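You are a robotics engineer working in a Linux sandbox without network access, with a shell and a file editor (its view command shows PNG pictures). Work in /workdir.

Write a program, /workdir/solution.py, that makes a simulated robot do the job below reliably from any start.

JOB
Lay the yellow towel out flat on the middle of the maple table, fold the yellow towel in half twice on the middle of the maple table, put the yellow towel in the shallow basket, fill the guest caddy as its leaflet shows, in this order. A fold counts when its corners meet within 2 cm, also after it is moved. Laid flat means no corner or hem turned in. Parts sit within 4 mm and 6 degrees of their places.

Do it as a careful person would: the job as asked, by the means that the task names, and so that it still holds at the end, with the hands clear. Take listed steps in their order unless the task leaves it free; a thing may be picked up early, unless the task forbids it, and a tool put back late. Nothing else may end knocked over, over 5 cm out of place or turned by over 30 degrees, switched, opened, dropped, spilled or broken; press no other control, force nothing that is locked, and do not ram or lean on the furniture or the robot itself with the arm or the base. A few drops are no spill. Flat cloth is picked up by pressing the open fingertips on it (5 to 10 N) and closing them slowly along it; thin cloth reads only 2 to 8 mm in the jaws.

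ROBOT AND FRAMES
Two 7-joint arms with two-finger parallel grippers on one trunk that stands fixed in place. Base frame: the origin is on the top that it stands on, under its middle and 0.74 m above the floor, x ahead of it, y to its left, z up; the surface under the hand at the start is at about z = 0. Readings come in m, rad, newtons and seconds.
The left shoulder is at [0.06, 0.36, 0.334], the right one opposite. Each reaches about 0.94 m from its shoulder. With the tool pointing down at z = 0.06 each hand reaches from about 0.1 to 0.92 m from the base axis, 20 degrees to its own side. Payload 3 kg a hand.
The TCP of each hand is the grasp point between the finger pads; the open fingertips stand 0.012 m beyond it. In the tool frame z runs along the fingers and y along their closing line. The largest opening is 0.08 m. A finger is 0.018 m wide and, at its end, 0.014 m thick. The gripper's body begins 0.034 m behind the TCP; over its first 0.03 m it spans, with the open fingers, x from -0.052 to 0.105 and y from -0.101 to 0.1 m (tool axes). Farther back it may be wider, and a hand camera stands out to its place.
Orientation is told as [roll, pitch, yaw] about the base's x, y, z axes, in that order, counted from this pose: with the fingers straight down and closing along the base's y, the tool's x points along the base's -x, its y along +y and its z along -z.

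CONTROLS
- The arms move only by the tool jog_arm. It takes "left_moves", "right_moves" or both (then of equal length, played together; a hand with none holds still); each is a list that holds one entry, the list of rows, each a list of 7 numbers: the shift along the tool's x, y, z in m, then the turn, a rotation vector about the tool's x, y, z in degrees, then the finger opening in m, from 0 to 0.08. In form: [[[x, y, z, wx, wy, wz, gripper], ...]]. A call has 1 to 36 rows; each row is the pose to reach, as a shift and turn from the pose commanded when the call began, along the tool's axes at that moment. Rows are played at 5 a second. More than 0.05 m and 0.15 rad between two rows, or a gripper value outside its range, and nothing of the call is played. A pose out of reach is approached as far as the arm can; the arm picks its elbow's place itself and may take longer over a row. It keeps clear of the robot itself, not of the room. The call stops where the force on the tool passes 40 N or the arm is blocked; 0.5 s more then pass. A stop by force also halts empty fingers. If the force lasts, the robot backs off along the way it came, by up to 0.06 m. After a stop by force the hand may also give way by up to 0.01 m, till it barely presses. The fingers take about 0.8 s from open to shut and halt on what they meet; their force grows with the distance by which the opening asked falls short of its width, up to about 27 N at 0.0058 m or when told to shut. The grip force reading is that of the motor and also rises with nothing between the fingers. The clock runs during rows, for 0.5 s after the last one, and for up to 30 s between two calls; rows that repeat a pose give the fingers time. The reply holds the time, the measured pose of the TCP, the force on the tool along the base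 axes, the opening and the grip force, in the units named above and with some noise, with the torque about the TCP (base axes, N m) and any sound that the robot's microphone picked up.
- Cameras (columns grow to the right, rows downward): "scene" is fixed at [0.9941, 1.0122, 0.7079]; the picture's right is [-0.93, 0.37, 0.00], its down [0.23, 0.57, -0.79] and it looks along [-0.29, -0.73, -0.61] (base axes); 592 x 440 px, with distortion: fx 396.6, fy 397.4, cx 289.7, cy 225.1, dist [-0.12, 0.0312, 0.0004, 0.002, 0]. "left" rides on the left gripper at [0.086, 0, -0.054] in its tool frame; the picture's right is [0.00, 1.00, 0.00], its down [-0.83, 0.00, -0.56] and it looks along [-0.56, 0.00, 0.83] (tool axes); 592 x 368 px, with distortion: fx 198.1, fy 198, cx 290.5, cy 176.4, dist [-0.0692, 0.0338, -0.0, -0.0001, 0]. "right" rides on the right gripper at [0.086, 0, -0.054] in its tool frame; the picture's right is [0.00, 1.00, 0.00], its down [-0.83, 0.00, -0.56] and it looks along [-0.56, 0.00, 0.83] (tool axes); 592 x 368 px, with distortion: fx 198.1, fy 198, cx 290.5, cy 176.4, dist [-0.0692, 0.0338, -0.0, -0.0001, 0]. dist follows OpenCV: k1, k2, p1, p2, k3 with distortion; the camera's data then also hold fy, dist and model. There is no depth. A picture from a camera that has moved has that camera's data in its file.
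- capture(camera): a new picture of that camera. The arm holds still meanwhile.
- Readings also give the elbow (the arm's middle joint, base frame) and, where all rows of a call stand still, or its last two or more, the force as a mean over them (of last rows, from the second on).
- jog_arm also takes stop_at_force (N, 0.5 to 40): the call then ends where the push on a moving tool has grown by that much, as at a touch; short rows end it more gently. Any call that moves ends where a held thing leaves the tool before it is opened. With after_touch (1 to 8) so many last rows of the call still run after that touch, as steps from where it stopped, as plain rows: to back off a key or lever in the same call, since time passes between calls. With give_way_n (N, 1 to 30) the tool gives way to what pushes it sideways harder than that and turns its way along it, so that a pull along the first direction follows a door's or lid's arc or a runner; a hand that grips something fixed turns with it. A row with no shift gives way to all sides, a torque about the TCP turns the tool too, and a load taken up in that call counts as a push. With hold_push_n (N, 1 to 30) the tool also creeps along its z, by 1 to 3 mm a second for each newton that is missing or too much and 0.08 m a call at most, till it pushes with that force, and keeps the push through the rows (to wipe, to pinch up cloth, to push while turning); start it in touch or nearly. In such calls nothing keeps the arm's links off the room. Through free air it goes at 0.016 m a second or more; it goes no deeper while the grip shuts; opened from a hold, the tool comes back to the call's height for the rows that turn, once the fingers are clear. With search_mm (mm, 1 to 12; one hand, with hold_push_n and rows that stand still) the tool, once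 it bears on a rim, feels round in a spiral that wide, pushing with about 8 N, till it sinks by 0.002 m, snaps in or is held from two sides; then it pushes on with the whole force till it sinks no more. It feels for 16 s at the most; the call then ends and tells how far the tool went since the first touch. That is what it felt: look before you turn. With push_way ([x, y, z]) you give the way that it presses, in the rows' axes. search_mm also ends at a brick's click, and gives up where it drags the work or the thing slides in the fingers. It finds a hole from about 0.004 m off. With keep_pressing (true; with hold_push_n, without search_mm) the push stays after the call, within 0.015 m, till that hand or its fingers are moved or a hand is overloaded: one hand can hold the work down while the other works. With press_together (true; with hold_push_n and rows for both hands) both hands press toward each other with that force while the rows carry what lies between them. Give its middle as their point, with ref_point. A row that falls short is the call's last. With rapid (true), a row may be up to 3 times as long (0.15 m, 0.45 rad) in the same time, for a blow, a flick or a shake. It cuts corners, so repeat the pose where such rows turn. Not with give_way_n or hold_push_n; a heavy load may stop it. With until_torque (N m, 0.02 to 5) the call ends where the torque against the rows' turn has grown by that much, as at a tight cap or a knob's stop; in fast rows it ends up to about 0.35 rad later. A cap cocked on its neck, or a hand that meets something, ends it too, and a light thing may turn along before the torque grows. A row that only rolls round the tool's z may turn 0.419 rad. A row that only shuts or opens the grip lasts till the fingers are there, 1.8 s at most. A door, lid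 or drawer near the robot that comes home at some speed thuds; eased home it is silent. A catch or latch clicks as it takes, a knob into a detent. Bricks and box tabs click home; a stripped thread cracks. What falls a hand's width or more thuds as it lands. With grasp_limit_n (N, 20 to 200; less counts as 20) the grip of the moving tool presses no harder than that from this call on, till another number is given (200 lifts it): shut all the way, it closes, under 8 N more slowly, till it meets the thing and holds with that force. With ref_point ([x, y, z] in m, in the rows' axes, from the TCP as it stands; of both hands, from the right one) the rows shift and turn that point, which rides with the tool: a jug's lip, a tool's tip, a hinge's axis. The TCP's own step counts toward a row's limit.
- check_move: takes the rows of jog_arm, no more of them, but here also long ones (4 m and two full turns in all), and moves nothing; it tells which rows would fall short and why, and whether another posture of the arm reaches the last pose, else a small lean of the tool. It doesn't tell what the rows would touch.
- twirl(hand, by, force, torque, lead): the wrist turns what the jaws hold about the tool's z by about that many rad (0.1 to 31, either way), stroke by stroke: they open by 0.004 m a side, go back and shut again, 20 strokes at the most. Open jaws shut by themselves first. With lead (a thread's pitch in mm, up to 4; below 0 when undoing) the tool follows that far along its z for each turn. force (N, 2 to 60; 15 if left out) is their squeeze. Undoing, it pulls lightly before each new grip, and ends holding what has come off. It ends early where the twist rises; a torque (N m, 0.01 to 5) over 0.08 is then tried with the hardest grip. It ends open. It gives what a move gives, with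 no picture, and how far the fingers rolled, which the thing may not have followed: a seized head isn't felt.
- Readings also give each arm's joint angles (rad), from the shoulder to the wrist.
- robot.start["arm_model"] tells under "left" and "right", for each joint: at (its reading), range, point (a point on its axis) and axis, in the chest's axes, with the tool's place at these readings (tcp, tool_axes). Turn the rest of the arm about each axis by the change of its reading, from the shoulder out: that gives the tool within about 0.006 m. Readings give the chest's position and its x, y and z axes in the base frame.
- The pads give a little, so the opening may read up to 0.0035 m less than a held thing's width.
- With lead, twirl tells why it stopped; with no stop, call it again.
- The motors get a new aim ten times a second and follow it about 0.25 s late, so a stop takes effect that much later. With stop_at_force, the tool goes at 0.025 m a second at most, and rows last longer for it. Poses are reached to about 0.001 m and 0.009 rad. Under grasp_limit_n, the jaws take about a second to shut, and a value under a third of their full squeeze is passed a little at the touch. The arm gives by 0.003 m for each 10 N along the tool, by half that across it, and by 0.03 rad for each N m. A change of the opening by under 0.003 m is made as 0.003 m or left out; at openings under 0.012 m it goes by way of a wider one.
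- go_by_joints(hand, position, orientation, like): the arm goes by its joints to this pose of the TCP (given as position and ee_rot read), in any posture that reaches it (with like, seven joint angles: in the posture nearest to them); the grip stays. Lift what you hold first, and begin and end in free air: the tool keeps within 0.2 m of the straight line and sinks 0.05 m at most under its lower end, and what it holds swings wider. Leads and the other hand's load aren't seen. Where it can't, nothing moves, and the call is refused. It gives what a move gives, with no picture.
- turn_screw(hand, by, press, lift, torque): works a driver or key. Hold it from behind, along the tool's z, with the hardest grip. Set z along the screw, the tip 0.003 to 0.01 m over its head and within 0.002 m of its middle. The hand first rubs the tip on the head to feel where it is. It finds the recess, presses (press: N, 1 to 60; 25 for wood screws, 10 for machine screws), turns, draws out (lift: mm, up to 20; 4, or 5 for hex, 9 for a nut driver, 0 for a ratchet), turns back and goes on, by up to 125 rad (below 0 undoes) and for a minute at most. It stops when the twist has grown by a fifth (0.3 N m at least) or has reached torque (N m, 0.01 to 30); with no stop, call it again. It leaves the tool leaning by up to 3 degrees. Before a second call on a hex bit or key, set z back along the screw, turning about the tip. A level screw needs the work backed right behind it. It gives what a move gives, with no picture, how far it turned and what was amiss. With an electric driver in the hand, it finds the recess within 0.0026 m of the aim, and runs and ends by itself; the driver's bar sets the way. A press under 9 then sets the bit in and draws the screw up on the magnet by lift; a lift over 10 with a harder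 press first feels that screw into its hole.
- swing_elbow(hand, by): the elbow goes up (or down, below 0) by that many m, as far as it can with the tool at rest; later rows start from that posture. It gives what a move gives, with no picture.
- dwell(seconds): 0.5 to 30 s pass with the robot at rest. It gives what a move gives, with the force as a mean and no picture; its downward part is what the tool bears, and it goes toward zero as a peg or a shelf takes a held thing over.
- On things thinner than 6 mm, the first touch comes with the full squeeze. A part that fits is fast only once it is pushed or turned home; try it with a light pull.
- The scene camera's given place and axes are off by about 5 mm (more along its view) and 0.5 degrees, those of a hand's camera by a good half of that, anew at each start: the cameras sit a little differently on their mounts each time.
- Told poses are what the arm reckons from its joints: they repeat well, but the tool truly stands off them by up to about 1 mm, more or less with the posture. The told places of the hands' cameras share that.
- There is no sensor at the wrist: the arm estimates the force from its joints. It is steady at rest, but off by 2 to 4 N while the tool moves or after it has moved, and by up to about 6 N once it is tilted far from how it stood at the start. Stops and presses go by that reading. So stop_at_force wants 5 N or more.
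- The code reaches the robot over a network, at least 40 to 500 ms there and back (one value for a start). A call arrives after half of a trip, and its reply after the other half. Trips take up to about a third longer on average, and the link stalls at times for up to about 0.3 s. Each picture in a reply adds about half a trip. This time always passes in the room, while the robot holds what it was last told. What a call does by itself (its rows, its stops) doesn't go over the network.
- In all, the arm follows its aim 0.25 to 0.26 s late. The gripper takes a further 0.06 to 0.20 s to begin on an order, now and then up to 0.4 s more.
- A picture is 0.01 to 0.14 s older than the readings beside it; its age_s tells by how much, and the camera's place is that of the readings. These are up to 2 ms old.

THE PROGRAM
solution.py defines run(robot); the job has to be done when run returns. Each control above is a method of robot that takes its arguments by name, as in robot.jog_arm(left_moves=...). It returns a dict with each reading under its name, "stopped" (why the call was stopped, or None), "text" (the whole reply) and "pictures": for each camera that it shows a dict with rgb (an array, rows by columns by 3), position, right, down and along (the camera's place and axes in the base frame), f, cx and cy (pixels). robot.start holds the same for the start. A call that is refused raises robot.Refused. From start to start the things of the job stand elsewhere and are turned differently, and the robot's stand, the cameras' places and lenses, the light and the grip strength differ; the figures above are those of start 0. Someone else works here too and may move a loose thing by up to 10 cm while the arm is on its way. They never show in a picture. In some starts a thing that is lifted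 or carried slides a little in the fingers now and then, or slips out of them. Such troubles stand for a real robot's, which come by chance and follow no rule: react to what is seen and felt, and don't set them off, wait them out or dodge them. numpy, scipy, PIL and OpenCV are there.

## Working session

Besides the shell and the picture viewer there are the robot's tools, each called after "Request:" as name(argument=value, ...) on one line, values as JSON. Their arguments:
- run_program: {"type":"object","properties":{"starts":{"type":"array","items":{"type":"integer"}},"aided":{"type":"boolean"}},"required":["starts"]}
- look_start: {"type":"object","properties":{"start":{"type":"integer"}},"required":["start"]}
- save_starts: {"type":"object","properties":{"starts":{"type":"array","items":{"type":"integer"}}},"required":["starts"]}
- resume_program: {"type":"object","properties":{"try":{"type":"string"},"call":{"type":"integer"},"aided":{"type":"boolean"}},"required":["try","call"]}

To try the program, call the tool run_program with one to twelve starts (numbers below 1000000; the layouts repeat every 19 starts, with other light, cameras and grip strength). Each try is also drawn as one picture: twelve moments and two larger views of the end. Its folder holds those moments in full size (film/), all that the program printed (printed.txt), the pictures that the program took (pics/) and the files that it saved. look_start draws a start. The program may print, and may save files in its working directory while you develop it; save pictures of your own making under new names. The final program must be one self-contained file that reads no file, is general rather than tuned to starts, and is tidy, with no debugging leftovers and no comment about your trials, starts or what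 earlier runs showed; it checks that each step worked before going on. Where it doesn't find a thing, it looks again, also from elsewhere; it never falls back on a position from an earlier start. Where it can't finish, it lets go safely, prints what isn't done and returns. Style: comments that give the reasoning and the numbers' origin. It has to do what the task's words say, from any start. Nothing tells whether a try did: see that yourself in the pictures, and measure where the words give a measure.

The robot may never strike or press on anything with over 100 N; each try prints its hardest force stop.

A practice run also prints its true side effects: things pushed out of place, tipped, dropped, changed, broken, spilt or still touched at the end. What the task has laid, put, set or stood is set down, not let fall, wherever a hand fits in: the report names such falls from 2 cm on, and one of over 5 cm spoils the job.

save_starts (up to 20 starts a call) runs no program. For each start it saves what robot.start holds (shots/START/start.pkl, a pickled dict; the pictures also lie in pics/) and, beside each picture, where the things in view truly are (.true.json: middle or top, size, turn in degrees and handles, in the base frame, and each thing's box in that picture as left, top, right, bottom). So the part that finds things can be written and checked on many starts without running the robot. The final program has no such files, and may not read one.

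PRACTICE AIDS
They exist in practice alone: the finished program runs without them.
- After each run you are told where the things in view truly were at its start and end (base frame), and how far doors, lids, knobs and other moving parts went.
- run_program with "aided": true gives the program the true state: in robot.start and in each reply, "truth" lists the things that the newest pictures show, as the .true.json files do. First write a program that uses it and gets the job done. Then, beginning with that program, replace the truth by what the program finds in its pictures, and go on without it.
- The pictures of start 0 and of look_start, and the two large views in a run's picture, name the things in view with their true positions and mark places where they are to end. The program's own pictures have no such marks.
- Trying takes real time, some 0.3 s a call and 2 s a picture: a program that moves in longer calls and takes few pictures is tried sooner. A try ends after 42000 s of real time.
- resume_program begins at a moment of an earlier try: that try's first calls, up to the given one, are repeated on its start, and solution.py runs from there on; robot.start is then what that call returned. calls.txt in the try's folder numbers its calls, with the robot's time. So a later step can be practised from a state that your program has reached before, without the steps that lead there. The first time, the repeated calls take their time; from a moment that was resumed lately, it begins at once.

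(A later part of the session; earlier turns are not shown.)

View /workdir/v/a.png

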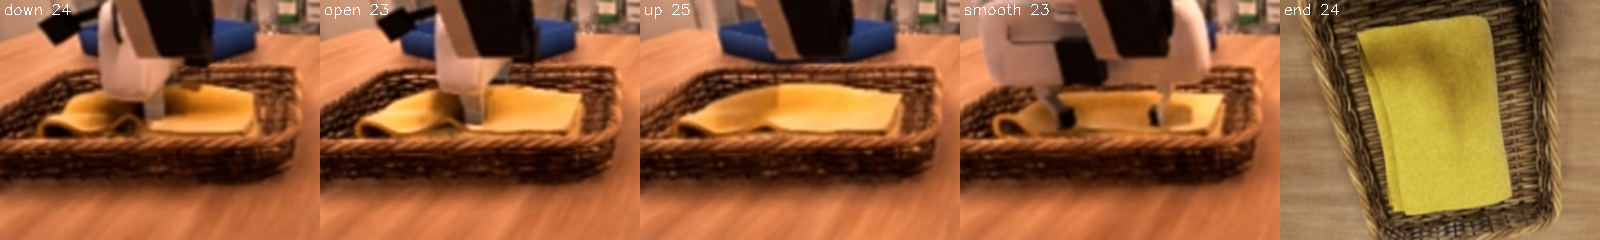

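```bash
cd /workdir; ls; ls src dev; wc -l src/*; cat build.py; cat src/1_core.py
```

```text
build.py
dev
pics
runs
shots
solution.py
src
start0
v
dev:
E.pkl
M.pkl
base0.py
cl0.py
col.py
d1.py
dbg.py
e1.py
e10.py
e11.py
e12.py
e13.py
e14.py
e15.py
e16.py
e17.py
e18.py
e19.py
e2.py
e20.py
e21.py
e22.py
e23.py
e24.py
e25.py
e26.py
e27.py
e3.py
e4.py
e5.py
e6.py
e7.py
e8.py
e9.py
fit0.py
fit1.py
kin0.py
lay2.py
layouts.py
m_caddy.py
m_fold.py
m_jam.py
m_room.py
m_spread.py
m_stow.py
mock.py
mont.py
ortho.py
ortho2.py
src_047
t1.py
t10.py
t11.py
t12.py
t13.py
t14.py
t15.py
t16.py
t2.py
t3.py
t4.py
t5.py
t6.py
t7.py
t8.py
t9.py
util.py
v1.py
vis0.py

src:
1_core.py
2_vision.py
3_common.py
4_room.py
5_towel.py
6_caddy.py
  284 src/1_core.py
  405 src/2_vision.py
   49 src/3_common.py
  157 src/4_room.py
  371 src/5_towel.py
  210 src/6_caddy.py
 1476 total
"""python3 build.py final | python3 build.py dev/m_xxx.py (development main)"""
import sys,glob,re
parts=[open(f).read() for f in sorted(glob.glob('/workdir/src/*.py'))]
s='\n'.join(parts)
if sys.argv[1]=='final':
    s=''.join(l for l in s.splitlines(True) if not l.rstrip().endswith('#DBG'))
else:
    s+=open('/workdir/dev/dbg.py').read()
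    if sys.argv[1]!='debug': s+='\n\n'+open('/workdir/'+sys.argv[1]).read()
compile(s,'solution.py','exec')
open('/workdir/solution.py','w').write(s)
import symtable,builtins,ast
top=symtable.symtable(s,'s','exec'); known={x.get_name() for x in top.get_symbols() if x.is_assigned() or x.is_imported() or x.is_namespace()}|set(dir(builtins))
used=set()
def walk(t):
    for x in t.get_symbols():
        if x.is_referenced() and (x.is_global() or t is top):
            used.add(x.get_name())
            if x.get_name() not in known: print('UNDEFINED',x.get_name(),'in',t.get_name())
    for c in t.get_children(): walk(c)
walk(top)
tree=ast.parse(s); attrs={n.attr for n in ast.walk(tree) if isinstance(n,ast.Attribute)}
defs={n.name for c in ast.walk(tree) if isinstance(c,ast.ClassDef) for n in c.body if isinstance(n,ast.FunctionDef)}
stored={n.attr for n in ast.walk(tree) if isinstance(n,ast.Attribute) and isinstance(n.ctx,ast.Store)}
for n in ast.walk(tree):
    if isinstance(n,ast.Attribute) and isinstance(n.value,ast.Name) and n.value.id in('self','robot') and n.attr not in defs|stored|{'middle','angle','half','start'}: print('UNKNOWN attr',n.attr,n.lineno)
if sys.argv[1]=='final': print('unused',known-used-set(dir(builtins))-{'run'},{d for d in defs-attrs if not d.startswith('__')})
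print(len(s.splitlines()),'lines')
"""Lay the towel flat, fold it twice, put it in the basket, fill the guest caddy.

Lengths are in m and angles in degrees, in the base frame: x points to the table's front
edge, y to the robot's left.  Sizes of things are known; every place comes from pictures.
"""
from collections import namedtuple
from itertools import combinations, product

import cv2
import numpy as np
from scipy import ndimage, optimize
from scipy.spatial.transform import Rotation

HANDS = LEFT, RIGHT = "left", "right"
UP = np.array([0.0, 0.0, 1.0])
TOOL_DOWN = np.diag([-1.0, 1.0, -1.0])  # the tool's axes at roll = pitch = yaw = 0
LENS = np.array([0.086, 0.0, -0.054])  # the hand camera in the tool frame
WIDE = 0.08  # the largest opening


class Trouble(Exception):
    """A step did not work; the caller looks again and retries."""


# ------------------------------------------------------------------------------ geometry

def unit(v):
    return np.asarray(v, float) / max(np.linalg.norm(v), 1e-9)


def way(angle):
    """The level unit vector with this bearing."""
    return np.array([np.cos(np.radians(angle)), np.sin(np.radians(angle))])


def bearing(v):
    return np.degrees(np.arctan2(v[1], v[0]))


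def nearest(angle, to, period=360):
    """The equivalent of an angle that lies closest to another."""
    return (angle - to + period / 2) % period - period / 2 + to


def spin(angle):
    """Rotation in the plane; points given as rows go into a thing's frame by p @ spin."""
    return np.column_stack([way(angle), way(angle + 90)])


def about(axis, angle):
    return Rotation.from_euler(axis, angle, degrees=True).as_matrix()


def pointing(yaw, tilt=0.0, roll=0.0):
    """Tool axes: fingers down, swung by tilt towards the camera's side and by roll along
    the closing line, then turned about the vertical.  At yaw 0 the camera is on the
    robot's side."""
    return about("z", yaw) @ about("x", roll) @ about("y", tilt) @ TOOL_DOWN


def at(xy, z):
    """Points of the plane, raised to a height."""
    xy = np.asarray(xy, float)[..., :2]
    return np.concatenate([xy, np.full(xy.shape[:-1] + (1,), float(z))], axis=-1)


def circle(count):
    return way(np.arange(count) * 360 / count).T


def beyond_box(points, half):
    """Signed distance of points from a box of these half sizes round the origin."""
    over = np.abs(points) - half
    return np.linalg.norm(np.maximum(over, 0), axis=-1) + np.minimum(over.max(axis=-1), 0)


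class Box(namedtuple("Box", "middle angle half")):
    """A rectangle on the table; angle is the bearing of its first axis."""

    def place(self, local):
        return self.middle + np.asarray(local) @ spin(self.angle).T

    def corners(self):
        return self.place(np.array([[1, 1], [-1, 1], [-1, -1], [1, -1]]) * self.half)

    def gap(self, points):
        return beyond_box((points - self.middle) @ spin(self.angle), self.half)


# ------------------------------------------------------------------------------ the robot

Pose = namedtuple("Pose", "point axes grip", defaults=(None, None))  # None keeps the last


class Arm:
    """One arm's kinematics, from the model that the robot tells."""

    def __init__(self, model, chest):
        self.rest = np.array(model["at"])
        self.low, self.high = np.array(model["range"]).T
        self.points = np.array(model["point"]) + chest
        self.axes = np.array([unit(a) for a in model["axis"]])
        self.tcp = np.array(model["tcp"]) + chest
        self.tool = np.array(model["tool_axes"]).T
        self.shoulder = self.points[0]

    def forward(self, joints):
        turn, shift, points, axes = np.eye(3), np.zeros(3), [], []
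        steps = Rotation.from_rotvec(self.axes * (joints - self.rest)[:, None]).as_matrix()
        for step, point, axis in zip(steps, self.points, self.axes):
            points.append(turn @ point + shift)
            axes.append(turn @ axis)
            shift = shift + turn @ (point - step @ point)
            turn = turn @ step
        return turn @ self.tcp + shift, turn @ self.tool, np.array(points), np.array(axes)

    def posture(self, point, axes):
        """Joints for a pose with the elbow on top (third joint at 0), or None."""
        aim = bearing(point - self.shoulder)
        twist = (bearing(axes[:, 1]) - 90 - aim) * np.sign(self.axes[6, 2])
        twist = np.radians(nearest(twist, np.degrees(self.low[6] + self.high[6]) / 2))
        joints = np.array([np.radians(aim) * np.sign(self.axes[0, 2]), 0.3, 0, 1.9, 0, 1, twist])
        free = [0, 1, 3, 4, 5, 6]
        for _ in range(40):
            joints = np.clip(joints, self.low + 0.05, self.high - 0.05)
            tcp, tool, points, spindles = self.forward(joints)
            miss = np.r_[point - tcp, 0.3 * Rotation.from_matrix(axes @ tool.T).as_rotvec()]
            if np.linalg.norm(miss) < 5e-4:
                return joints
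            rates = np.r_[np.cross(spindles, tcp - points).T, 0.3 * spindles.T][:, free]
            step = np.linalg.solve(rates.T @ rates + 1e-4 * np.eye(6), rates.T @ miss)
            joints[free] += np.clip(step, -0.4, 0.4)
        return None

    def stretch(self, point, axes):
        """Distance from shoulder to wrist; the straight arm has 0.719.  The wrist lies
        0.207 behind the TCP and 0.088 off the tool's axis."""
        back = point - 0.207 * axes[:, 2] - self.shoulder
        along = back @ axes[:, 2]
        return np.hypot(along, np.linalg.norm(back - along * axes[:, 2]) - 0.088)

    def leaned(self, point, axes):
        """The axes, with the fingers swung away from the shoulder if the reach needs it."""
        hinge = unit(np.cross(point - self.shoulder, UP))
        for angle in np.radians(np.arange(0, 46, 2)):
            swung = Rotation.from_rotvec(hinge * angle).as_matrix() @ axes
            if self.stretch(point, swung) < 0.69:
                break
        return swung


class Robot:
    """The controls, spoken to in poses of the base frame."""

    def __init__(self, link):
        self.link, self.now = link, link.start
        chest = np.array(self.now["chest position"])
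        self.arm = {h: Arm(self.now["arm_model"][h], chest) for h in HANDS}
        self.grip = {h: self.width(h) if self.width(h) > 0.015 else 0.0 for h in HANDS}
        self.mount = {h: np.zeros(6) for h in HANDS}  # each camera's error on its mount

    def point(self, hand):
        return np.array(self.now[hand + "_position"])

    def axes(self, hand):
        return Rotation.from_euler("xyz", self.now[hand + "_ee_rot"]).as_matrix() @ TOOL_DOWN

    def yaw(self, hand):
        return nearest(bearing(self.axes(hand)[:, 1]) - 90, self.mid_yaw(hand, self.point(hand)))

    def width(self, hand):
        return self.now[hand + "_grip_width"]

    def force(self, hand):
        return np.array(self.now[hand + "_contact_force"])

    def reach(self, hand, point, yaw, grip=None):
        """A pose that points down as steeply as the reach allows."""
        point = np.array(point, float)
        return Pose(point, self.arm[hand].leaned(point, pointing(yaw)), grip)

    def look(self, hand):
        reply = self.link.capture(camera=hand)
        return Picture(reply["pictures"][hand], self.mount[hand])

    def call(self, control, **arguments):
        try:
            self.now = getattr(self.link, control)(**arguments)
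        except self.link.Refused as refusal:
            raise Trouble(f"{control} was refused: {refusal}") from None
        return self.now["stopped"]

    def play(self, paths, **options):
        """Plays poses row by row and returns why the call stopped, if it did.  A call
        without options is meant to arrive, so there a stop is trouble."""
        for first in range(0, len(next(iter(paths.values()))), 36):
            part = {h: path[first:first + 36] for h, path in paths.items()}
            rows = {}
            for hand, poses in part.items():
                origin, back = self.point(hand), self.axes(hand).T
                rows[hand + "_moves"] = [[np.r_[
                    back @ (p.point - origin),
                    Rotation.from_matrix(back @ p.axes).as_rotvec(degrees=True),
                    np.clip(p.grip, 0, WIDE)].tolist() for p in poses]]
                self.grip[hand] = poses[-1].grip
            stopped = self.call("jog_arm", **rows, **options)
            short = max(np.linalg.norm(self.point(h) - p[-1].point) for h, p in part.items())
            if not options and (stopped or short > 0.015):
                note('SHORT',stopped,*[np.r_[self.point(h),p[-1].point] for h,p in part.items()],*[np.array(self.now[h+'_joint angles']) for h in part])  #DBG
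                raise Trouble(stopped or f"a hand fell {short * 1000:.0f} mm short")
            if stopped:
                return stopped
        return None

    def move(self, ways, step=0.045, rest=0, **options):
        """Takes the hands through their waypoints together, by at most step and 0.14 rad
        a row (0.4 rad when only rolling), and then stands still for rest rows."""
        paths = {h: [Pose(self.point(h), self.axes(h), self.grip[h])] for h in ways}
        for goals in zip(*ways.values()):
            legs, count = {}, 1
            for hand, goal in zip(ways, goals):
                old = paths[hand][-1]
                new = Pose(*(o if g is None else np.asarray(g, float) for o, g in zip(old, goal)))
                turn = Rotation.from_matrix(old.axes.T @ new.axes).as_rotvec()
                shift = np.linalg.norm(new.point - old.point)
                rolls = shift < 1e-6 and np.linalg.norm(turn[:2]) < 1e-6
                count = max(count, shift / step, np.linalg.norm(turn) / (0.4 if rolls else 0.14))
                legs[hand] = old, new, turn
            for t in np.linspace(0, 1, int(np.ceil(count)) + 1)[1:]:
                for hand, (old, new, turn) in legs.items():
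                    paths[hand].append(Pose(old.point + t * (new.point - old.point),
                                            old.axes @ Rotation.from_rotvec(t * turn).as_matrix(),
                                            old.grip + t * (new.grip - old.grip)))
        return self.play({h: p[1:] + p[-1:] * rest for h, p in paths.items()}, **options)

    def go(self, hand, *poses, **options):
        return self.move({hand: poses}, **options)

    def posture(self, hand, pose):
        joints = self.arm[hand].posture(pose.point, pose.axes)
        if joints is None:
            raise Trouble(f"the {hand} hand cannot reach {np.round(pose.point, 2)}")
        return joints

    def by_joints(self, hand, pose):
        """Goes to a pose in the posture with the elbow on top."""
        angles = Rotation.from_matrix(pose.axes @ TOOL_DOWN).as_euler("xyz")
        stopped = self.call("go_by_joints", hand=hand, position=pose.point.tolist(),
                            orientation=angles.tolist(), like=self.posture(hand, pose).tolist())
        if stopped:
            raise Trouble(stopped)

    def travel(self, goals):
        """A move through free air.  Rows turn the short way round, so a long turn of the
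        wrist starts with a plain roll.  They also let the elbow wander, so an arm whose
        elbow has sunk goes by its joints."""
        for hand, goal in goals.items():
            joints = self.now[hand + "_joint angles"]
            roll = np.degrees(self.posture(hand, goal)[6] - joints[6]) * (1 if hand == RIGHT else -1)
            if abs(joints[2]) > 0.7 and self.point(hand)[2] > 0.2 and goal.point[2] > 0.2:
                self.by_joints(hand, goal)
            elif abs(roll) > 75:
                self.go(hand, *(Pose(None, self.axes(hand) @ about("z", roll * k)) for k in (0.4, 0.8)))
        self.move({hand: [goal] for hand, goal in goals.items()})

    def mid_yaw(self, hand, xy):
        """The middle of the wrist's range of 328 degrees: 45 inwards of the arm's bearing."""
        return bearing(xy[:2] - self.arm[hand].shoulder[:2]) + (45 if hand == RIGHT else -45)

    def yaws(self, hand, xy):
        return 10 * (round(self.mid_yaw(hand, xy) / 10) + np.arange(-14, 15))

    def yaw_near(self, hand, xy, yaw, wish):
        """Of the two yaws with this closing line, the one nearer to wish that the wrist allows."""
        centre = self.mid_yaw(hand, xy)
        options = nearest(yaw, centre), nearest(yaw + 180, centre)
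        return min(options, key=lambda y: (abs(y - centre) > 150, abs(y - wish)))


def overhead(xy, height, yaw=0.0, tilt=15.0, grip=WIDE):
    """The pose that puts a hand's camera at this place."""
    axes = pointing(yaw, tilt)
    return Pose(at(xy, height) - axes @ LENS, axes, grip)
```

```bash
cd /workdir; cat src/3_common.py src/4_room.py
```

```text
# ------------------------------------------------------------------------------ looking round

def other(hand):
    return LEFT if hand == RIGHT else RIGHT


def parked(hand):
    """A pose on the hand's own side, above everything and out of the other's way."""
    return Pose(np.array([0.42, 0.52 if hand == LEFT else -0.52, 0.33]), pointing(0))


def hand_underside(opening):
    """Points of the faces of the hand that come down on things, in the tool frame."""
    jaw = opening / 2
    faces = [(-0.02, 0.02, 0, 0.102, 0.034), (-0.03, 0.03, 0, 0.102, 0.08),  # body
             (-0.053, -0.03, 0, 0.018, 0.043), (0.075, 0.11, 0, 0.02, 0.048),  # plug, camera
             (0.03, 0.075, 0, 0.02, 0.062),  # the camera's stalk
             (-0.01, 0.01, jaw, jaw + 0.014, -0.012), (-0.01, 0.01, jaw, jaw + 0.026, 0.012)]
    half = np.array([(x, y, -height) for x0, x1, y0, y1, height in faces
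                     for x in np.linspace(x0, x1, 4) for y in np.linspace(y0, y1, 2 + int((y1 - y0) / 0.01))])
    return np.vstack([half, half * [1, -1, 1]])


def search(robot, hand, finder, name, xy, height, tilt=15):
    """Looks for a thing from above a place, and then from places round it."""
    for shift, yaw in ((0, 0), 0), ((0.05, -0.13), 20), ((0.05, 0.13), -20), ((-0.08, 0), 0):
        robot.travel({hand: overhead(np.add(xy, shift), height, yaw, tilt, None)})
        found = finder(robot.look(hand))
        if found is not None:
            return found
    raise Trouble(f"the {name} is not to be seen")


def tell(trouble):
    print(f"Trouble: {trouble}.")
    note(f"Trouble: {trouble}.")  #DBG


def persist(step, recover, tries=3):
    """Runs a step until it works, making the robot safe after each failure."""
    for left in reversed(range(tries)):
        try:
            return step()
        except Trouble as trouble:
            tell(trouble)
            recover()
            if not left:
                raise

# ------------------------------------------------------------------------------ making room

# A wall that the fingers straddle to slide a thing: its middle and the hand's yaw in the
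# thing's frame, the TCP's height and the wall's thickness.
Handle = namedtuple("Handle", "xy yaw z thickness")
BASKET_HANDLES = [Handle(np.array([x, y]), 0, 0.038, 0.013)
                  for x in (0, -0.05, 0.05) for y in (-0.1115, 0.1115)]
CADDY_HANDLE = Handle(np.array([-0.0045, -0.027]), 90, 0.02, 0.029)  # between dish and cup
STRADDLE = 0.046


def between(start, goal, bulge=(0, 0, 0)):
    """A smooth way from one pose of a thing to another; halfway it is off by bulge."""
    t = np.linspace(0, 1, 17)[:, None]
    ends = [np.r_[box.middle, box.angle] for box in (start, goal)]
    states = ends[0] + t * (ends[1] - ends[0]) + 4 * t * (1 - t) * np.array(bulge)
    return [Box(state[:2], state[2], start.half) for state in states]


def stands_at(box, goal):
    return np.linalg.norm(box.middle - goal.middle) < 0.02 and abs(nearest(box.angle - goal.angle, 0)) < 7


class Room:
    """Where things stand.  The gap between basket and caddy is narrower than the towel is
    long, so the basket is slid back for a while, and the caddy aside if need be."""

    def __init__(self, robot):
        self.robot = robot
        self.homes = {}  # where things stood before the robot first moved them
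        robot.travel({RIGHT: parked(RIGHT)})
        heap = search(robot, LEFT, find_outline, "towel", (0.48, 0.2), 0.45)
        self.y_mid = (heap[:, 1].min() + heap[:, 1].max()) / 2 - 0.01  # it was dropped in the middle
        self.basket = self.see_basket((0.51, self.y_mid + 0.26))
        self.edge = find_front_edge(robot.look(LEFT)) + 0.004  # the bevel makes it read short
        robot.travel({LEFT: overhead((0.43, self.y_mid + 0.42), 0.42, 0, 24)})
        base = robot.arm[LEFT].shoulder[:2] + 0.09 * circle(24)
        self.fixed = np.vstack([find_tub(robot.look(LEFT)), base])
        self.tray = search(robot, RIGHT, find_tray, "tray", (0.48, self.y_mid - 0.32), 0.42)
        self.caddy = self.see_caddy()
        note('room', self.y_mid, self.edge, self.basket[:2], self.tray[:2], self.caddy[:2], self.fixed[:-24].min(0), self.fixed[:-24].max(0))  #DBG

    def see_basket(self, xy):
        return search(self.robot, LEFT, find_basket, "basket", (max(xy[0] - 0.03, 0.36), xy[1]), 0.45, 22 if xy[0] < 0.4 else 15)

    def see_caddy(self):
        return search(self.robot, RIGHT, lambda picture: find_caddy(picture, RECESSED), "caddy",
                      (0.5, self.y_mid - 0.32), 0.42)

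    def parking_places(self):
        """The basket's poses across the table, turned either way, as far back as there is room."""
        boxes = [Box(np.array([x, self.y_mid + dy]), 90.0, self.basket.half)
                 for x in np.arange(0.221, 0.4, 0.005) for dy in np.arange(0.34, 0.19, -0.02)]
        box = next((box for box in boxes if box.gap(self.fixed).min() > 0.012), None)
        if box is None:
            raise Trouble("there is no place for the basket to wait")
        return [box._replace(angle=nearest(90, self.basket.angle + turn, 180)) for turn in (-45, 45)]

    def plan(self, goals, cloth):
        """The way and the handle that keep basket and fingers clearest of fixed things and,
        counting less, of the cloth.  Close to its base the arm would fold up."""
        shoulder, options = self.robot.arm[LEFT].shoulder[:2], []
        bulges = product(np.arange(-0.09, 0.1, 0.03), np.arange(-0.06, 0.07, 0.03), range(-40, 41, 20))
        for goal, bulge in product(goals, bulges):
            path = between(self.basket, goal, bulge)
            hard, soft = (np.minimum([box.gap(points).min() for box in path], 0.015) for points in (self.fixed, cloth))
            merit = 3 * hard.min() + hard.mean() + soft.mean() - np.abs(bulge) @ [0.01, 0.01, 2e-5]
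            options.append((merit, path))
        choices = []
        for (merit, path), handle in product(sorted(options, key=lambda o: -o[0])[:120], BASKET_HANDLES):
            spots = np.array([box.place(handle.xy) for box in path])
            outer = [box.place(handle.xy * [1, 1.25]) for box in (path[0], path[-1])]
            finger = min(np.linalg.norm(np.vstack([self.fixed, cloth]) - spot, axis=1).min() for spot in outer)
            folded = max(0.34 - np.linalg.norm(spots - shoulder, axis=1).min(), 0)
            choices.append((merit + min(finger, 0.03) - folded - 0.05 * abs(handle.xy[0]), path, handle))
        return max(choices, key=lambda c: c[0])[1:]

    def slide(self, name, path, handle):
        """The left hand slides a thing along the table, so that it cannot fall.  Returns the
        pose of the path to which it got."""
        robot, half = self.robot, path[len(path) // 2]
        yaw = nearest(half.angle + handle.yaw, robot.mid_yaw(LEFT, half.place(handle.xy)), 180) - half.angle
        poses = [Pose(at(box.place(handle.xy), handle.z), pointing(box.angle + yaw)) for box in path]
        robot.travel({RIGHT: parked(RIGHT)})
        robot.travel({LEFT: Pose(at(poses[0].point, 0.16), poses[0].axes, STRADDLE)})
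        try:
            robot.go(LEFT, Pose(poses[0].point + UP * 0.03), step=0.03)
            if robot.go(LEFT, poses[0], step=0.005, stop_at_force=10):
                raise Trouble(f"a finger landed on the {name}")
            robot.go(LEFT, Pose(None, None, 0.0), rest=3)
            note('slide grip', robot.width(LEFT), robot.force(LEFT))  #DBG
            if abs(robot.width(LEFT) - handle.thickness) > 0.007:
                raise Trouble(f"the fingers missed the wall of the {name}")
            self.homes.setdefault(name, path[0])
            robot.go(LEFT, *poses[1:], step=0.025)
        except Trouble as trouble:
            tell(trouble)
        robot.go(LEFT, Pose(None, None, STRADDLE), rest=2)
        robot.go(LEFT, Pose(at(robot.point(LEFT), 0.16)))
        return min(path, key=lambda box: np.linalg.norm(box.place(handle.xy) - robot.point(LEFT)[:2]))

    def find_basket_again(self):
        """Both ends of the basket look alike, so its angle is carried on from look to look."""
        seen = self.see_basket(self.basket.middle)
        self.basket = seen._replace(angle=nearest(seen.angle, self.basket.angle, 180))
        return self.basket

    def shift_basket(self, goals, cloth):
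        """Looks and slides until the basket stands at one of these poses."""
        for _ in range(5):
            self.find_basket_again()
            note('basket now', self.basket[:2], goals[0][:2], self.robot.now['time'])  #DBG
            if any(stands_at(self.basket, goal) for goal in goals):
                return
            self.basket = self.slide("basket", *self.plan(goals, cloth))
        raise Trouble("the basket cannot be slid to its place")

    def shift_caddy(self, choose_goal):
        """Likewise for the caddy, whose goal may depend on where it is found."""
        for _ in range(5):
            self.robot.travel({LEFT: parked(LEFT)})
            self.caddy = self.see_caddy()
            goal = choose_goal(self.caddy)
            note('caddy now', self.caddy[:2], goal[:2])  #DBG
            if stands_at(self.caddy, goal):
                return
            goal = goal._replace(angle=nearest(goal.angle, self.caddy.angle))
            self.slide("caddy", between(self.caddy, goal)[::4], CADDY_HANDLE)
        raise Trouble("the caddy cannot be slid to its place")

    def clear(self):
        """Makes room for the towel.  The right hand works no farther left than y = 0.16,
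        so the caddy has to end well short of that."""
        def out_of_the_way(caddy):
            reach = caddy.corners()[:, 1].max()
            return caddy._replace(middle=caddy.middle - [0, reach - 0.05]) if reach > 0.085 else caddy
        heap = search(self.robot, LEFT, find_outline, "towel", (0.52, self.y_mid), 0.4)
        self.shift_basket(self.parking_places(), heap[::5])
        if not stands_at(self.caddy, out_of_the_way(self.caddy)):
            self.shift_caddy(out_of_the_way)

    def return_basket(self, cloth):
        if "basket" in self.homes:
            self.shift_basket([self.homes["basket"]], cloth)

    def return_caddy(self):
        if "caddy" in self.homes:
            self.shift_caddy(lambda _: self.homes["caddy"])

    def clearance(self, points):
        """How far these points stay from the table, the basket, the caddy, the tray and the
        bottles in its back row."""
        back = self.tray.middle - 0.039 * way(nearest(self.tray.angle + 90, 0, 180))
        things = ((self.basket, BASKET_RIM), (self.caddy, CADDY_TOP), (self.tray, 0.026),
                  (Box(back, self.tray.angle, np.array([0.095, 0.017])), 0.084))
        return min(np.maximum(box.gap(points[:, :2]), points[:, 2] - top).min() for box, top in things)
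```

```bash
cd /workdir; cat src/5_towel.py
```

```text
# ------------------------------------------------------------------------------ the towel

# A pinch: the jaws' opening, the TCP's height with the fingertips on the cloth, the push.
Pinch = namedtuple("Pinch", "opening z push")
CORNER, ONE_LAYER, TWO_LAYERS = Pinch(0.046, 0.018, 8), Pinch(0.05, 0.018, 8), Pinch(0.056, 0.023, 9)
SCOOP = Pinch(0.07, 0.028, 9)
PULL = {LEFT: -90, RIGHT: 90}  # the bearing of the cloth from each hand when both hold it


def pinch_spot(outline, tip, closing, deeper):
    """The place nearest to a tip at which both fingertips stand wholly on the cloth, or
    evenly astride it where it is too narrow for that."""
    spots = Sheet(tip, (0.07, 0.07), 0.003).xy.reshape(-1, 2)
    spots = spots[np.linalg.norm(spots - tip, axis=1) < 0.048 + 1.4 * deeper]
    pad = way(closing) * (CORNER.opening / 2 + 0.007)
    lack = sum(np.maximum(need + deeper - depth_in(outline, spots + shift), 0) ** 2
               for shift, need in ((-pad, 0.01), (0, 0.016), (pad, 0.01)))
    return spots[np.argmin(np.linalg.norm(spots - tip, axis=1) + lack / 0.002)]


def back_to_back(middle, z, span, angle=90, lean=10, roll=0):
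    """Poses of both hands, the left at this bearing from the right.  They lean apart so that
    their bodies have room; roll swings the fingers towards the table's front edge."""
    half = way(angle) * span / 2
    return {LEFT: Pose(at(middle + half, z), pointing(angle - 180, -lean, roll)),
            RIGHT: Pose(at(middle - half, z), pointing(angle, -lean, -roll))}


class Towel:
    """Spreads, folds and stows the towel."""

    def __init__(self, robot, room):
        self.robot, self.room = robot, room
        self.misses = 0  # empty pinches in a row; each makes the next one a little different
        tray, caddy = (box.corners()[:, 1].max() for box in (room.tray, room.caddy))
        # Lying flat it keeps 2 cm from the front edge, and as far from tray and caddy as the
        # right arm's reach to its middle allows.
        self.middle = np.array([room.edge - 0.157, min(max(tray + 0.26, caddy + 0.245), 0.32)])
        self.y_wide = max(self.middle[1], caddy + 0.265)  # for its diagonal
        # The right hand's y in the folds; the basket's own place stays free.
        basket = room.homes.get("basket", room.basket).corners()[:, 1].min()
        self.y_fold = max(min(max(tray + 0.12, caddy + 0.06), 0.155, basket - 0.22), caddy + 0.04)
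        note('towel plan', self.middle, self.y_wide, self.y_fold)  #DBG

    # ---- hands

    def together(self, steps, **options):
        return self.robot.move({hand: [step[hand] for step in steps] for hand in steps[0]}, **options)

    def holds(self, hand):
        return self.robot.grip[hand] == 0 and self.robot.width(hand) > 0.002

    def aside(self):
        """The right hand's place while the left one works."""
        return Pose(np.array([0.52, self.middle[1] - 0.45, 0.3]), pointing(30), CORNER.opening)

    def pinch(self, poses, kind):
        """Presses the open fingertips on the cloth and closes them along it."""
        robot = self.robot
        for hand, pose in poses.items():
            robot.travel({hand: Pose(pose.point + UP * 0.1, pose.axes, kind.opening)})
        self.together([{hand: Pose(pose.point + UP * 0.02) for hand, pose in poses.items()}], step=0.03)
        self.together([poses], step=0.005, stop_at_force=12)
        opening, wait = kind.opening, 4
        for _ in range(4):  # cloth that slips under the fingers stops the call; they close on
            grips = [opening] * wait + list(np.linspace(opening, 0, 2 + int(opening / 0.007))[1:])
            if not robot.play({h: [Pose(robot.point(h), robot.axes(h), grip) for grip in grips] for h in poses},
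                              hold_push_n=kind.push):
                break
            opening, wait = max(map(robot.width, poses)), 0
        note(' pinched', 'm%d' % self.misses, *[np.r_[robot.point(h) * 1000, robot.width(h) * 1000, robot.yaw(h)] for h in poses])  #DBG
        if not all(map(self.holds, poses)):
            self.misses += 1
            self.let_go(poses)
            raise Trouble("a pinch came up empty")
        self.misses = 0

    def lift(self, hands, by):
        self.together([{hand: Pose(self.robot.point(hand) + UP * by) for hand in hands}], step=0.03)

    def let_go(self, hands):
        self.together([{hand: Pose(None, None, CORNER.opening) for hand in hands}], rest=1)
        self.lift(hands, 0.09)

    def set_down(self):
        """After a mishap: what the hands still hold is brought down over the free space."""
        robot = self.robot
        for hand in HANDS:
            if robot.point(hand)[2] < 0.05 or robot.grip[hand] == 0 and not self.holds(hand):
                self.let_go([hand])
        full = [hand for hand in HANDS if self.holds(hand)]
        if len(full) == 1:
            idle = other(full[0])
            robot.go(idle, Pose(at(robot.point(idle), max(robot.point(idle)[2], 0.2))))
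            robot.travel({idle: parked(idle)})
        if full:
            shift = self.middle - np.mean([robot.point(hand)[:2] for hand in full], axis=0)
            self.together([{h: robot.reach(h, at(robot.point(h)[:2] + shift + [x, 0], z), robot.yaw(h)) for h in full}
                           for x, z in ((0.05, 0.3), (-0.03, 0.06))], step=0.03)
            self.let_go(full)

    def look(self, xy=None, z=0.005, yaw=0):
        """A picture of the work space, or of a place, and the towel's outline in it."""
        def finder(picture):
            outline = find_outline(picture, z)
            return None if outline is None else (picture, outline)
        robot, xy = self.robot, self.middle if xy is None else xy
        eye = np.array([xy[0], max(xy[1], -0.02)]) - 0.03 * way(yaw)  # the left arm's reach
        robot.travel({RIGHT: self.aside(), LEFT: overhead(eye, 0.38, yaw, 15, None)})
        seen = finder(robot.look(LEFT)) or search(robot, LEFT, finder, "towel", xy - [0.1, 0], 0.5)
        report(robot, 'look', seen[1])  #DBG
        return seen

    def measure(self, xy, z, yaw=0):
        """The towel's rectangle and its flaw.  In views from opposite sides the errors of
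        the camera's mounting and of the assumed height cancel."""
        boxes, flaws = zip(*(fit_cloth(self.look(xy, z, yaw - turn)[1]) for turn in (0, 180)))
        return Box(*(np.mean(values, axis=0) for values in zip(*boxes))), np.mean(flaws)

    # ---- spreading

    def corner_grip(self, hand, outline, tip, inward, skew, both):
        """A pose for pinching a tip, with the closing line about skew off the inward way,
        and the hand's yaw once it pulls against the other.  The fingers may lean about their
        closing line only, or one of them would miss the cloth."""
        robot, options = self.robot, []
        for closing in bearing(inward) + skew + np.array([0, 30, -30, 60, -60, 90]):
            xy = pinch_spot(outline, tip, closing, 0.004 * (self.misses % 4))
            centre, later = robot.mid_yaw(hand, xy), robot.mid_yaw(hand, self.middle - 0.18 * way(PULL[hand]))
            for side, tilt in product((-90, 90), (0, -10, 10, -20, 20)):
                yaw = nearest(closing + side, centre)
                held = nearest(yaw + PULL[hand] - bearing(inward), later)
                pose = Pose(at(xy, CORNER.z), pointing(yaw, tilt))
                body = pose.point + hand_underside(CORNER.opening) @ pose.axes.T
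                if (max(abs(yaw - centre), abs(held - later)) < 148 and (abs(held - yaw) < 150 or not both)
                        and robot.arm[hand].stretch(*pose[:2]) < 0.695 and self.room.clearance(body) > 0.004):
                    options.append((abs(tilt) + 0.08 * abs(held + 0.1 * PULL[hand]), pose, held))
            if options:
                return min(options, key=lambda option: option[0])[1:]
        return None

    def pinch_tip(self, hand, outline, tips):
        """Takes the first of these tips that it can and returns the hand's yaw for pulling.
        Closing across the tip, both fingers meet cloth of the same thickness."""
        grips = (self.corner_grip(hand, outline, tip.xy, sum(tip.sides), 90 + 60 * self.misses, hand == RIGHT)
                 for tip in tips)
        pose, yaw = next(filter(None, grips), (None, None))
        if pose is None:
            raise Trouble("no tip of the towel is within reach")
        self.pinch({hand: pose}, CORNER)
        self.lift([hand], 0.13)
        return yaw

    def hang(self, yaw):
        """Lets the towel hang from the left hand and returns how long it hangs, seen from
        the side by the right hand."""
        robot, top = self.robot, at(self.middle - [0.03, 0.2], 0.57)
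        robot.travel({LEFT: robot.reach(LEFT, top, yaw), RIGHT: overhead(top[:2] - [0, 0.33], 0.3, 90, -35, None)})
        robot.call("dwell", seconds=0.5)
        picture = robot.look(RIGHT)
        mask = towel_mask(picture)
        if mask is None or not self.holds(LEFT):
            raise Trouble("the towel does not hang from the hand")
        rays = picture.rays(np.argwhere(mask)[:, ::-1])
        heights = picture.eye[2] + rays[:, 2] * (top[1] - picture.eye[1]) / np.maximum(rays[:, 1], 0.1)
        return float(np.clip(top[2] - np.percentile(heights, 0.1), 0.28, 0.52))

    def trail(self, length, yaw):
        """Draws the hanging towel to the left, so that its lowest tip trails on the table."""
        robot, (x, y) = self.robot, self.middle
        path = (x - 0.03, y - 0.2, length + 0.035), (x - 0.02, y + 0.08, length - 0.1), (x - 0.02, y + 0.2, max(length - 0.22, 0.08))
        robot.move({LEFT: [robot.reach(LEFT, point, yaw) for point in path], RIGHT: [Pose(None), self.aside(), Pose(None)]},
                   step=0.04)

    def trailing_tips(self, outline):
        end = outline[np.argmin(outline[:, 1])]
        tips = sorted(find_tips(outline), key=lambda tip: tip.xy[1] + 0.006 * tip.flaw)
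        return [tip for tip in tips if tip.xy[1] < end[1] + 0.03] + [Tip(end, [way(45), way(135)], 9)]

    def catch_trailing_tip(self):
        robot = self.robot
        robot.travel({RIGHT: robot.reach(RIGHT, at(self.middle - [0.01, 0.13], 0.23), 30)})
        outline = find_outline(robot.look(RIGHT))
        if outline is None:
            raise Trouble("the trailing towel is not to be seen")
        report(robot, 'trailed', outline)  #DBG
        return self.pinch_tip(RIGHT, outline, self.trailing_tips(outline)[:1])

    def abreast(self, yaws, y, span, path):
        """Poses of two hands that hold the towel by an edge along y, for each (x, z)."""
        return [{hand: self.robot.reach(hand, (x, y - way(PULL[hand])[1] * span / 2, z), yaws[hand])
                 for hand in HANDS} for x, z in path]

    def stretch(self, yaws, y, slack, most):
        """Holds the towel up and draws the hands apart until it is taut; returns the span."""
        self.together(self.abreast(yaws, y, slack, [(0.5, 0.32)]))
        self.together(self.abreast(yaws, y, most, [(0.5, 0.32)]), step=0.01, stop_at_force=5)
        span = np.linalg.norm(self.robot.point(LEFT) - self.robot.point(RIGHT))
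        note(' taut', slack, span, most, *map(self.robot.width, HANDS))  #DBG
        if not all(map(self.holds, HANDS)):
            raise Trouble("the towel slid out of the fingers")
        return span

    def lay_diagonal(self, outline):
        """Whatever point the towel hangs by, a corner is lowest; hanging by a corner, the
        opposite one is.  Stretched between these two and laid down, it shows the other two
        corners as two flaps."""
        robot, x = self.robot, self.room.edge
        tips = sorted(find_tips(outline), key=lambda tip: tip.flaw)
        tips = tips[self.misses // 3:] + tips + self.trailing_tips(outline)
        for _ in range(5):
            yaw = self.pinch_tip(LEFT, outline, tips)
            length = self.hang(yaw)
            note(' hangs', length)  #DBG
            self.trail(length, yaw)
            if length > 0.425:  # the diagonal is 0.497, less what the pinch takes
                break
            robot.go(LEFT, robot.reach(LEFT, at(self.middle + [-0.02, 0.18], 0.07), yaw))
            self.let_go([LEFT])
            _, outline = self.look()
            tips = self.trailing_tips(outline)
        else:
            raise Trouble("no corner of the towel was caught")
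        yaws = {LEFT: yaw, RIGHT: persist(self.catch_trailing_tip, lambda: None, 4)}
        span = self.stretch(yaws, self.y_wide, length - 0.11, length) - 0.025
        self.together(self.abreast(yaws, self.y_wide, span, [(x - 0.3, 0.26), (x - 0.2, 0.18), (x - 0.09, 0.08), (x - 0.05, 0.03)]),
                      step=0.035)
        self.let_go(HANDS)

    def long_hem(self, picture, outline):
        """Grips for the two ends of a long hem that nothing lies on, or None.  The fingers
        close along the hem, for a pleat across the pull holds best."""
        hems = []
        for tip, side in product(find_tips(outline), (0, 1)):
            if tip.flaw < 1.3:
                points, clear = trace_hem(picture, tip, side)
                length = np.linalg.norm(points[-1] - points[0])
                if length > 0.3 and clear > 0.85:
                    ends = min(t.flaw + 40 * np.linalg.norm(t.xy - points[-1]) for t in find_tips(outline))
                    hems.append((tip.flaw + min(ends, 3) + 20 * abs(length - 0.405) - 10 * clear + 2 * points[:, 0].mean(), points))
        for cost, points in sorted(hems, key=lambda hem: hem[0]):
            right, left = points[[0, -1]] if points[0, 1] < points[-1, 1] else points[[-1, 0]]
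            grips = {LEFT: self.corner_grip(LEFT, outline, left, right - left, 0, True),
                     RIGHT: self.corner_grip(RIGHT, outline, right, left - right, 0, True)}
            note(' hem', cost, right, left, bool(grips[LEFT]), bool(grips[RIGHT]))  #DBG
            if all(grips.values()):
                return grips
        return None

    def lay_by_hem(self, grips, nearly_flat):
        """Lifts the towel by a long hem, so that it falls open, and lays it down.  The hem
        that was not held comes out straight, so a first lay leaves that one on the near side
        for the last lay, which draws the towel in over the table's edge."""
        x, y = self.room.edge, self.middle[1]
        self.pinch({hand: grip[0] for hand, grip in grips.items()}, CORNER)
        span = np.linalg.norm(self.robot.point(LEFT) - self.robot.point(RIGHT))
        self.lift(HANDS, 0.1)
        yaws = {hand: grip[1] for hand, grip in grips.items()}
        span = self.stretch(yaws, y, min(span - 0.04, 0.3), 0.39) - 0.012
        if nearly_flat:
            self.together(self.abreast(yaws, y, span, [(x + 0.015, 0.31)]), rest=2)
            near = self.middle[0] - TOWEL_HALF[1] + 0.015
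            path = [(x + 0.005, 0.22), (near + 0.04, 0.045), (near, 0.022)]
        else:
            path = [(x - 0.32, 0.3), (x - 0.29, 0.26), (x - 0.06, 0.04), (x - 0.03, 0.025)]
        self.together(self.abreast(yaws, y, span, path), step=0.03)
        self.let_go(HANDS)

    def lies_flat(self, outline):
        box, flaw = fit_cloth(outline)
        return (share_open(outline) > 0.93 and flaw < 0.018 and (box.half > TOWEL_HALF - [0.011, 0.006]).all()
                and abs(box.angle - 90) < 10 and np.linalg.norm(box.middle - self.middle) < 0.035)

    def spread(self):
        """Looks and acts until the towel lies flat in its place."""
        before = 0.0  # how open it lay before the last lay by a hem
        for _ in range(24):
            try:
                picture, outline = self.look()
                if self.lies_flat(outline):
                    return
                share = share_open(outline)
                grips = self.misses < 4 and (share > 0.8 or share > before + 0.08) and self.long_hem(picture, outline)
                if grips:
                    self.lay_by_hem(grips, share > 0.72)
                else:
                    self.lay_diagonal(outline)
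                before = share if grips else 0.0
            except Trouble as trouble:
                tell(trouble)
                self.set_down()
        raise Trouble("the towel would not lie flat")

    # ---- folding

    def check(self, box, flaw, half):
        """Halves that miss each other by 2 cm make the fold 1 cm too wide or crooked."""
        note('check', (box.half - half) * 2000, flaw * 1000, box.middle, box.angle)  #DBG
        if flaw > 0.016 or not (np.abs(box.half - half) < 0.007).all():
            raise Trouble("the towel's corners do not meet")

    def fold(self, box, layers):
        """Lifts the towel by its middle line, so that the halves hang evenly side by side.
        Turned, and drawn in over the table's edge, they stay straight and together.  Returns
        the folded towel's rectangle; the new crease is its near side."""
        robot, edge = self.robot, self.room.edge + 0.008
        kind = ONE_LAYER if layers == 1 else TWO_LAYERS
        length, span = box.half[0], 2 * box.half[1] - 0.04
        lean = 10 if layers == 1 else 21  # one behind the other, the wrists need 0.3 between them

        def strain(angle):
            poses = back_to_back(box.middle, kind.z, span, angle, lean)
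            return max(robot.arm[hand].stretch(*pose[:2]) for hand, pose in poses.items())
        angle = min(box.angle - 90, box.angle + 90, key=strain)
        self.pinch(back_to_back(box.middle, kind.z, span, angle, lean), kind)
        high, y, near = length + 0.028, self.y_fold + span / 2, edge - 0.218
        self.together([back_to_back(box.middle, high, span, angle, lean)], step=0.03)
        self.together([back_to_back(box.middle + t * ([0.6, y] - box.middle), high, span, angle + t * (90 - angle), lean)
                       for t in np.arange(1, 7) / 6] + [back_to_back([edge, y], high, span, roll=25)], rest=3)
        report(robot, 'hang')  #DBG
        self.together([back_to_back([x, y], z, span, roll=roll) for x, z, roll in (
            (edge, high - 0.09, 25), (edge - 0.045, 0.04, 20), (edge - 0.1, 0.032, 15), (near, 0.024 + 0.004 * layers, 10))],
            step=0.025)
        self.let_go(HANDS)
        half = np.array([box.half[1], length / 2])
        folded, flaw = self.measure(np.array([near - 0.02 + half[1], y]), 2 * layers * LAYER - 0.003)
        self.check(folded, flaw, half)
        return folded

    # ---- stowing

    def stowing_axes(self, spot, outwards, across):
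        """Tool axes for taking the crease and for laying it in the basket.  The quarter turn
        between them ends near one of the wrist's stops; leaning gains some room there."""
        arm, options = self.robot.arm[LEFT], []
        for side, tilt, askew in product((1, -1), (0, -8, 8, -16, 16), (0, -8, 8)):
            take, put = (pointing(angle - 180 + 90 * side, tilt, -8 * side) for angle in (outwards, across + askew))
            postures = [arm.posture(at(xy, z), axes) for z in (0.03, 0.16) for xy, axes in (
                (spot, take), (self.room.basket.middle + 0.04 * way(across), put))]
            if all(joints is not None for joints in postures):
                play = min(min(joints[6] - arm.low[6], arm.high[6] - joints[6]) for joints in postures)
                options.append((abs(tilt) + 1.5 * abs(askew) - 100 * min(play, 0.2), take, put))
        if not options:
            raise Trouble("the wrist cannot turn the towel into the basket")
        note('stowing', min(o[0] for o in options))  #DBG
        return min(options, key=lambda option: option[0])[1:]

    def stow(self, box):
        """The left hand takes the folded towel by the middle of its last crease, the outer
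        finger a little lower so that it gets all layers.  The loose ends brush over the
        basket's rim, so they trail when they reach its floor."""
        robot, room = self.robot, self.room
        outwards, across = box.angle + 90, nearest(room.basket.angle + 90, 90, 180)
        spot = box.middle + way(outwards) * (box.half[1] - 0.026)
        take, put = self.stowing_axes(spot, outwards, across)
        robot.by_joints(LEFT, Pose(at(spot, 0.18), take))
        self.pinch({LEFT: Pose(at(spot, SCOOP.z), take)}, SCOOP)
        robot.go(LEFT, Pose(at(spot, 0.06)), Pose(at(spot - 0.05 * way(outwards), 0.16)), step=0.025)
        report(robot, 'hang')  #DBG

        def over(u, z, grip=None):
            return Pose(at(room.basket.middle + u * way(across), z), put, grip)
        robot.go(LEFT, over(-0.19, 0.16), over(-0.13, 0.15), over(-0.07, 0.14), step=0.03)
        robot.go(LEFT, over(-0.02, 0.115), over(-0.003, 0.08), over(0.015, 0.05), over(0.03, 0.036), step=0.015)
        report(robot, 'in')  #DBG
        robot.go(LEFT, over(0.04, 0.04, 0.055), over(0.04, 0.12))
        stowed, flaw = self.measure(room.basket.middle, 0.008 + 4 * LAYER - 0.003, 25)
        self.check(stowed, flaw, box.half)
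        if room.see_basket(room.basket.middle).gap(stowed.corners()).max() > -0.008:
            raise Trouble("the towel does not lie within the basket")
```

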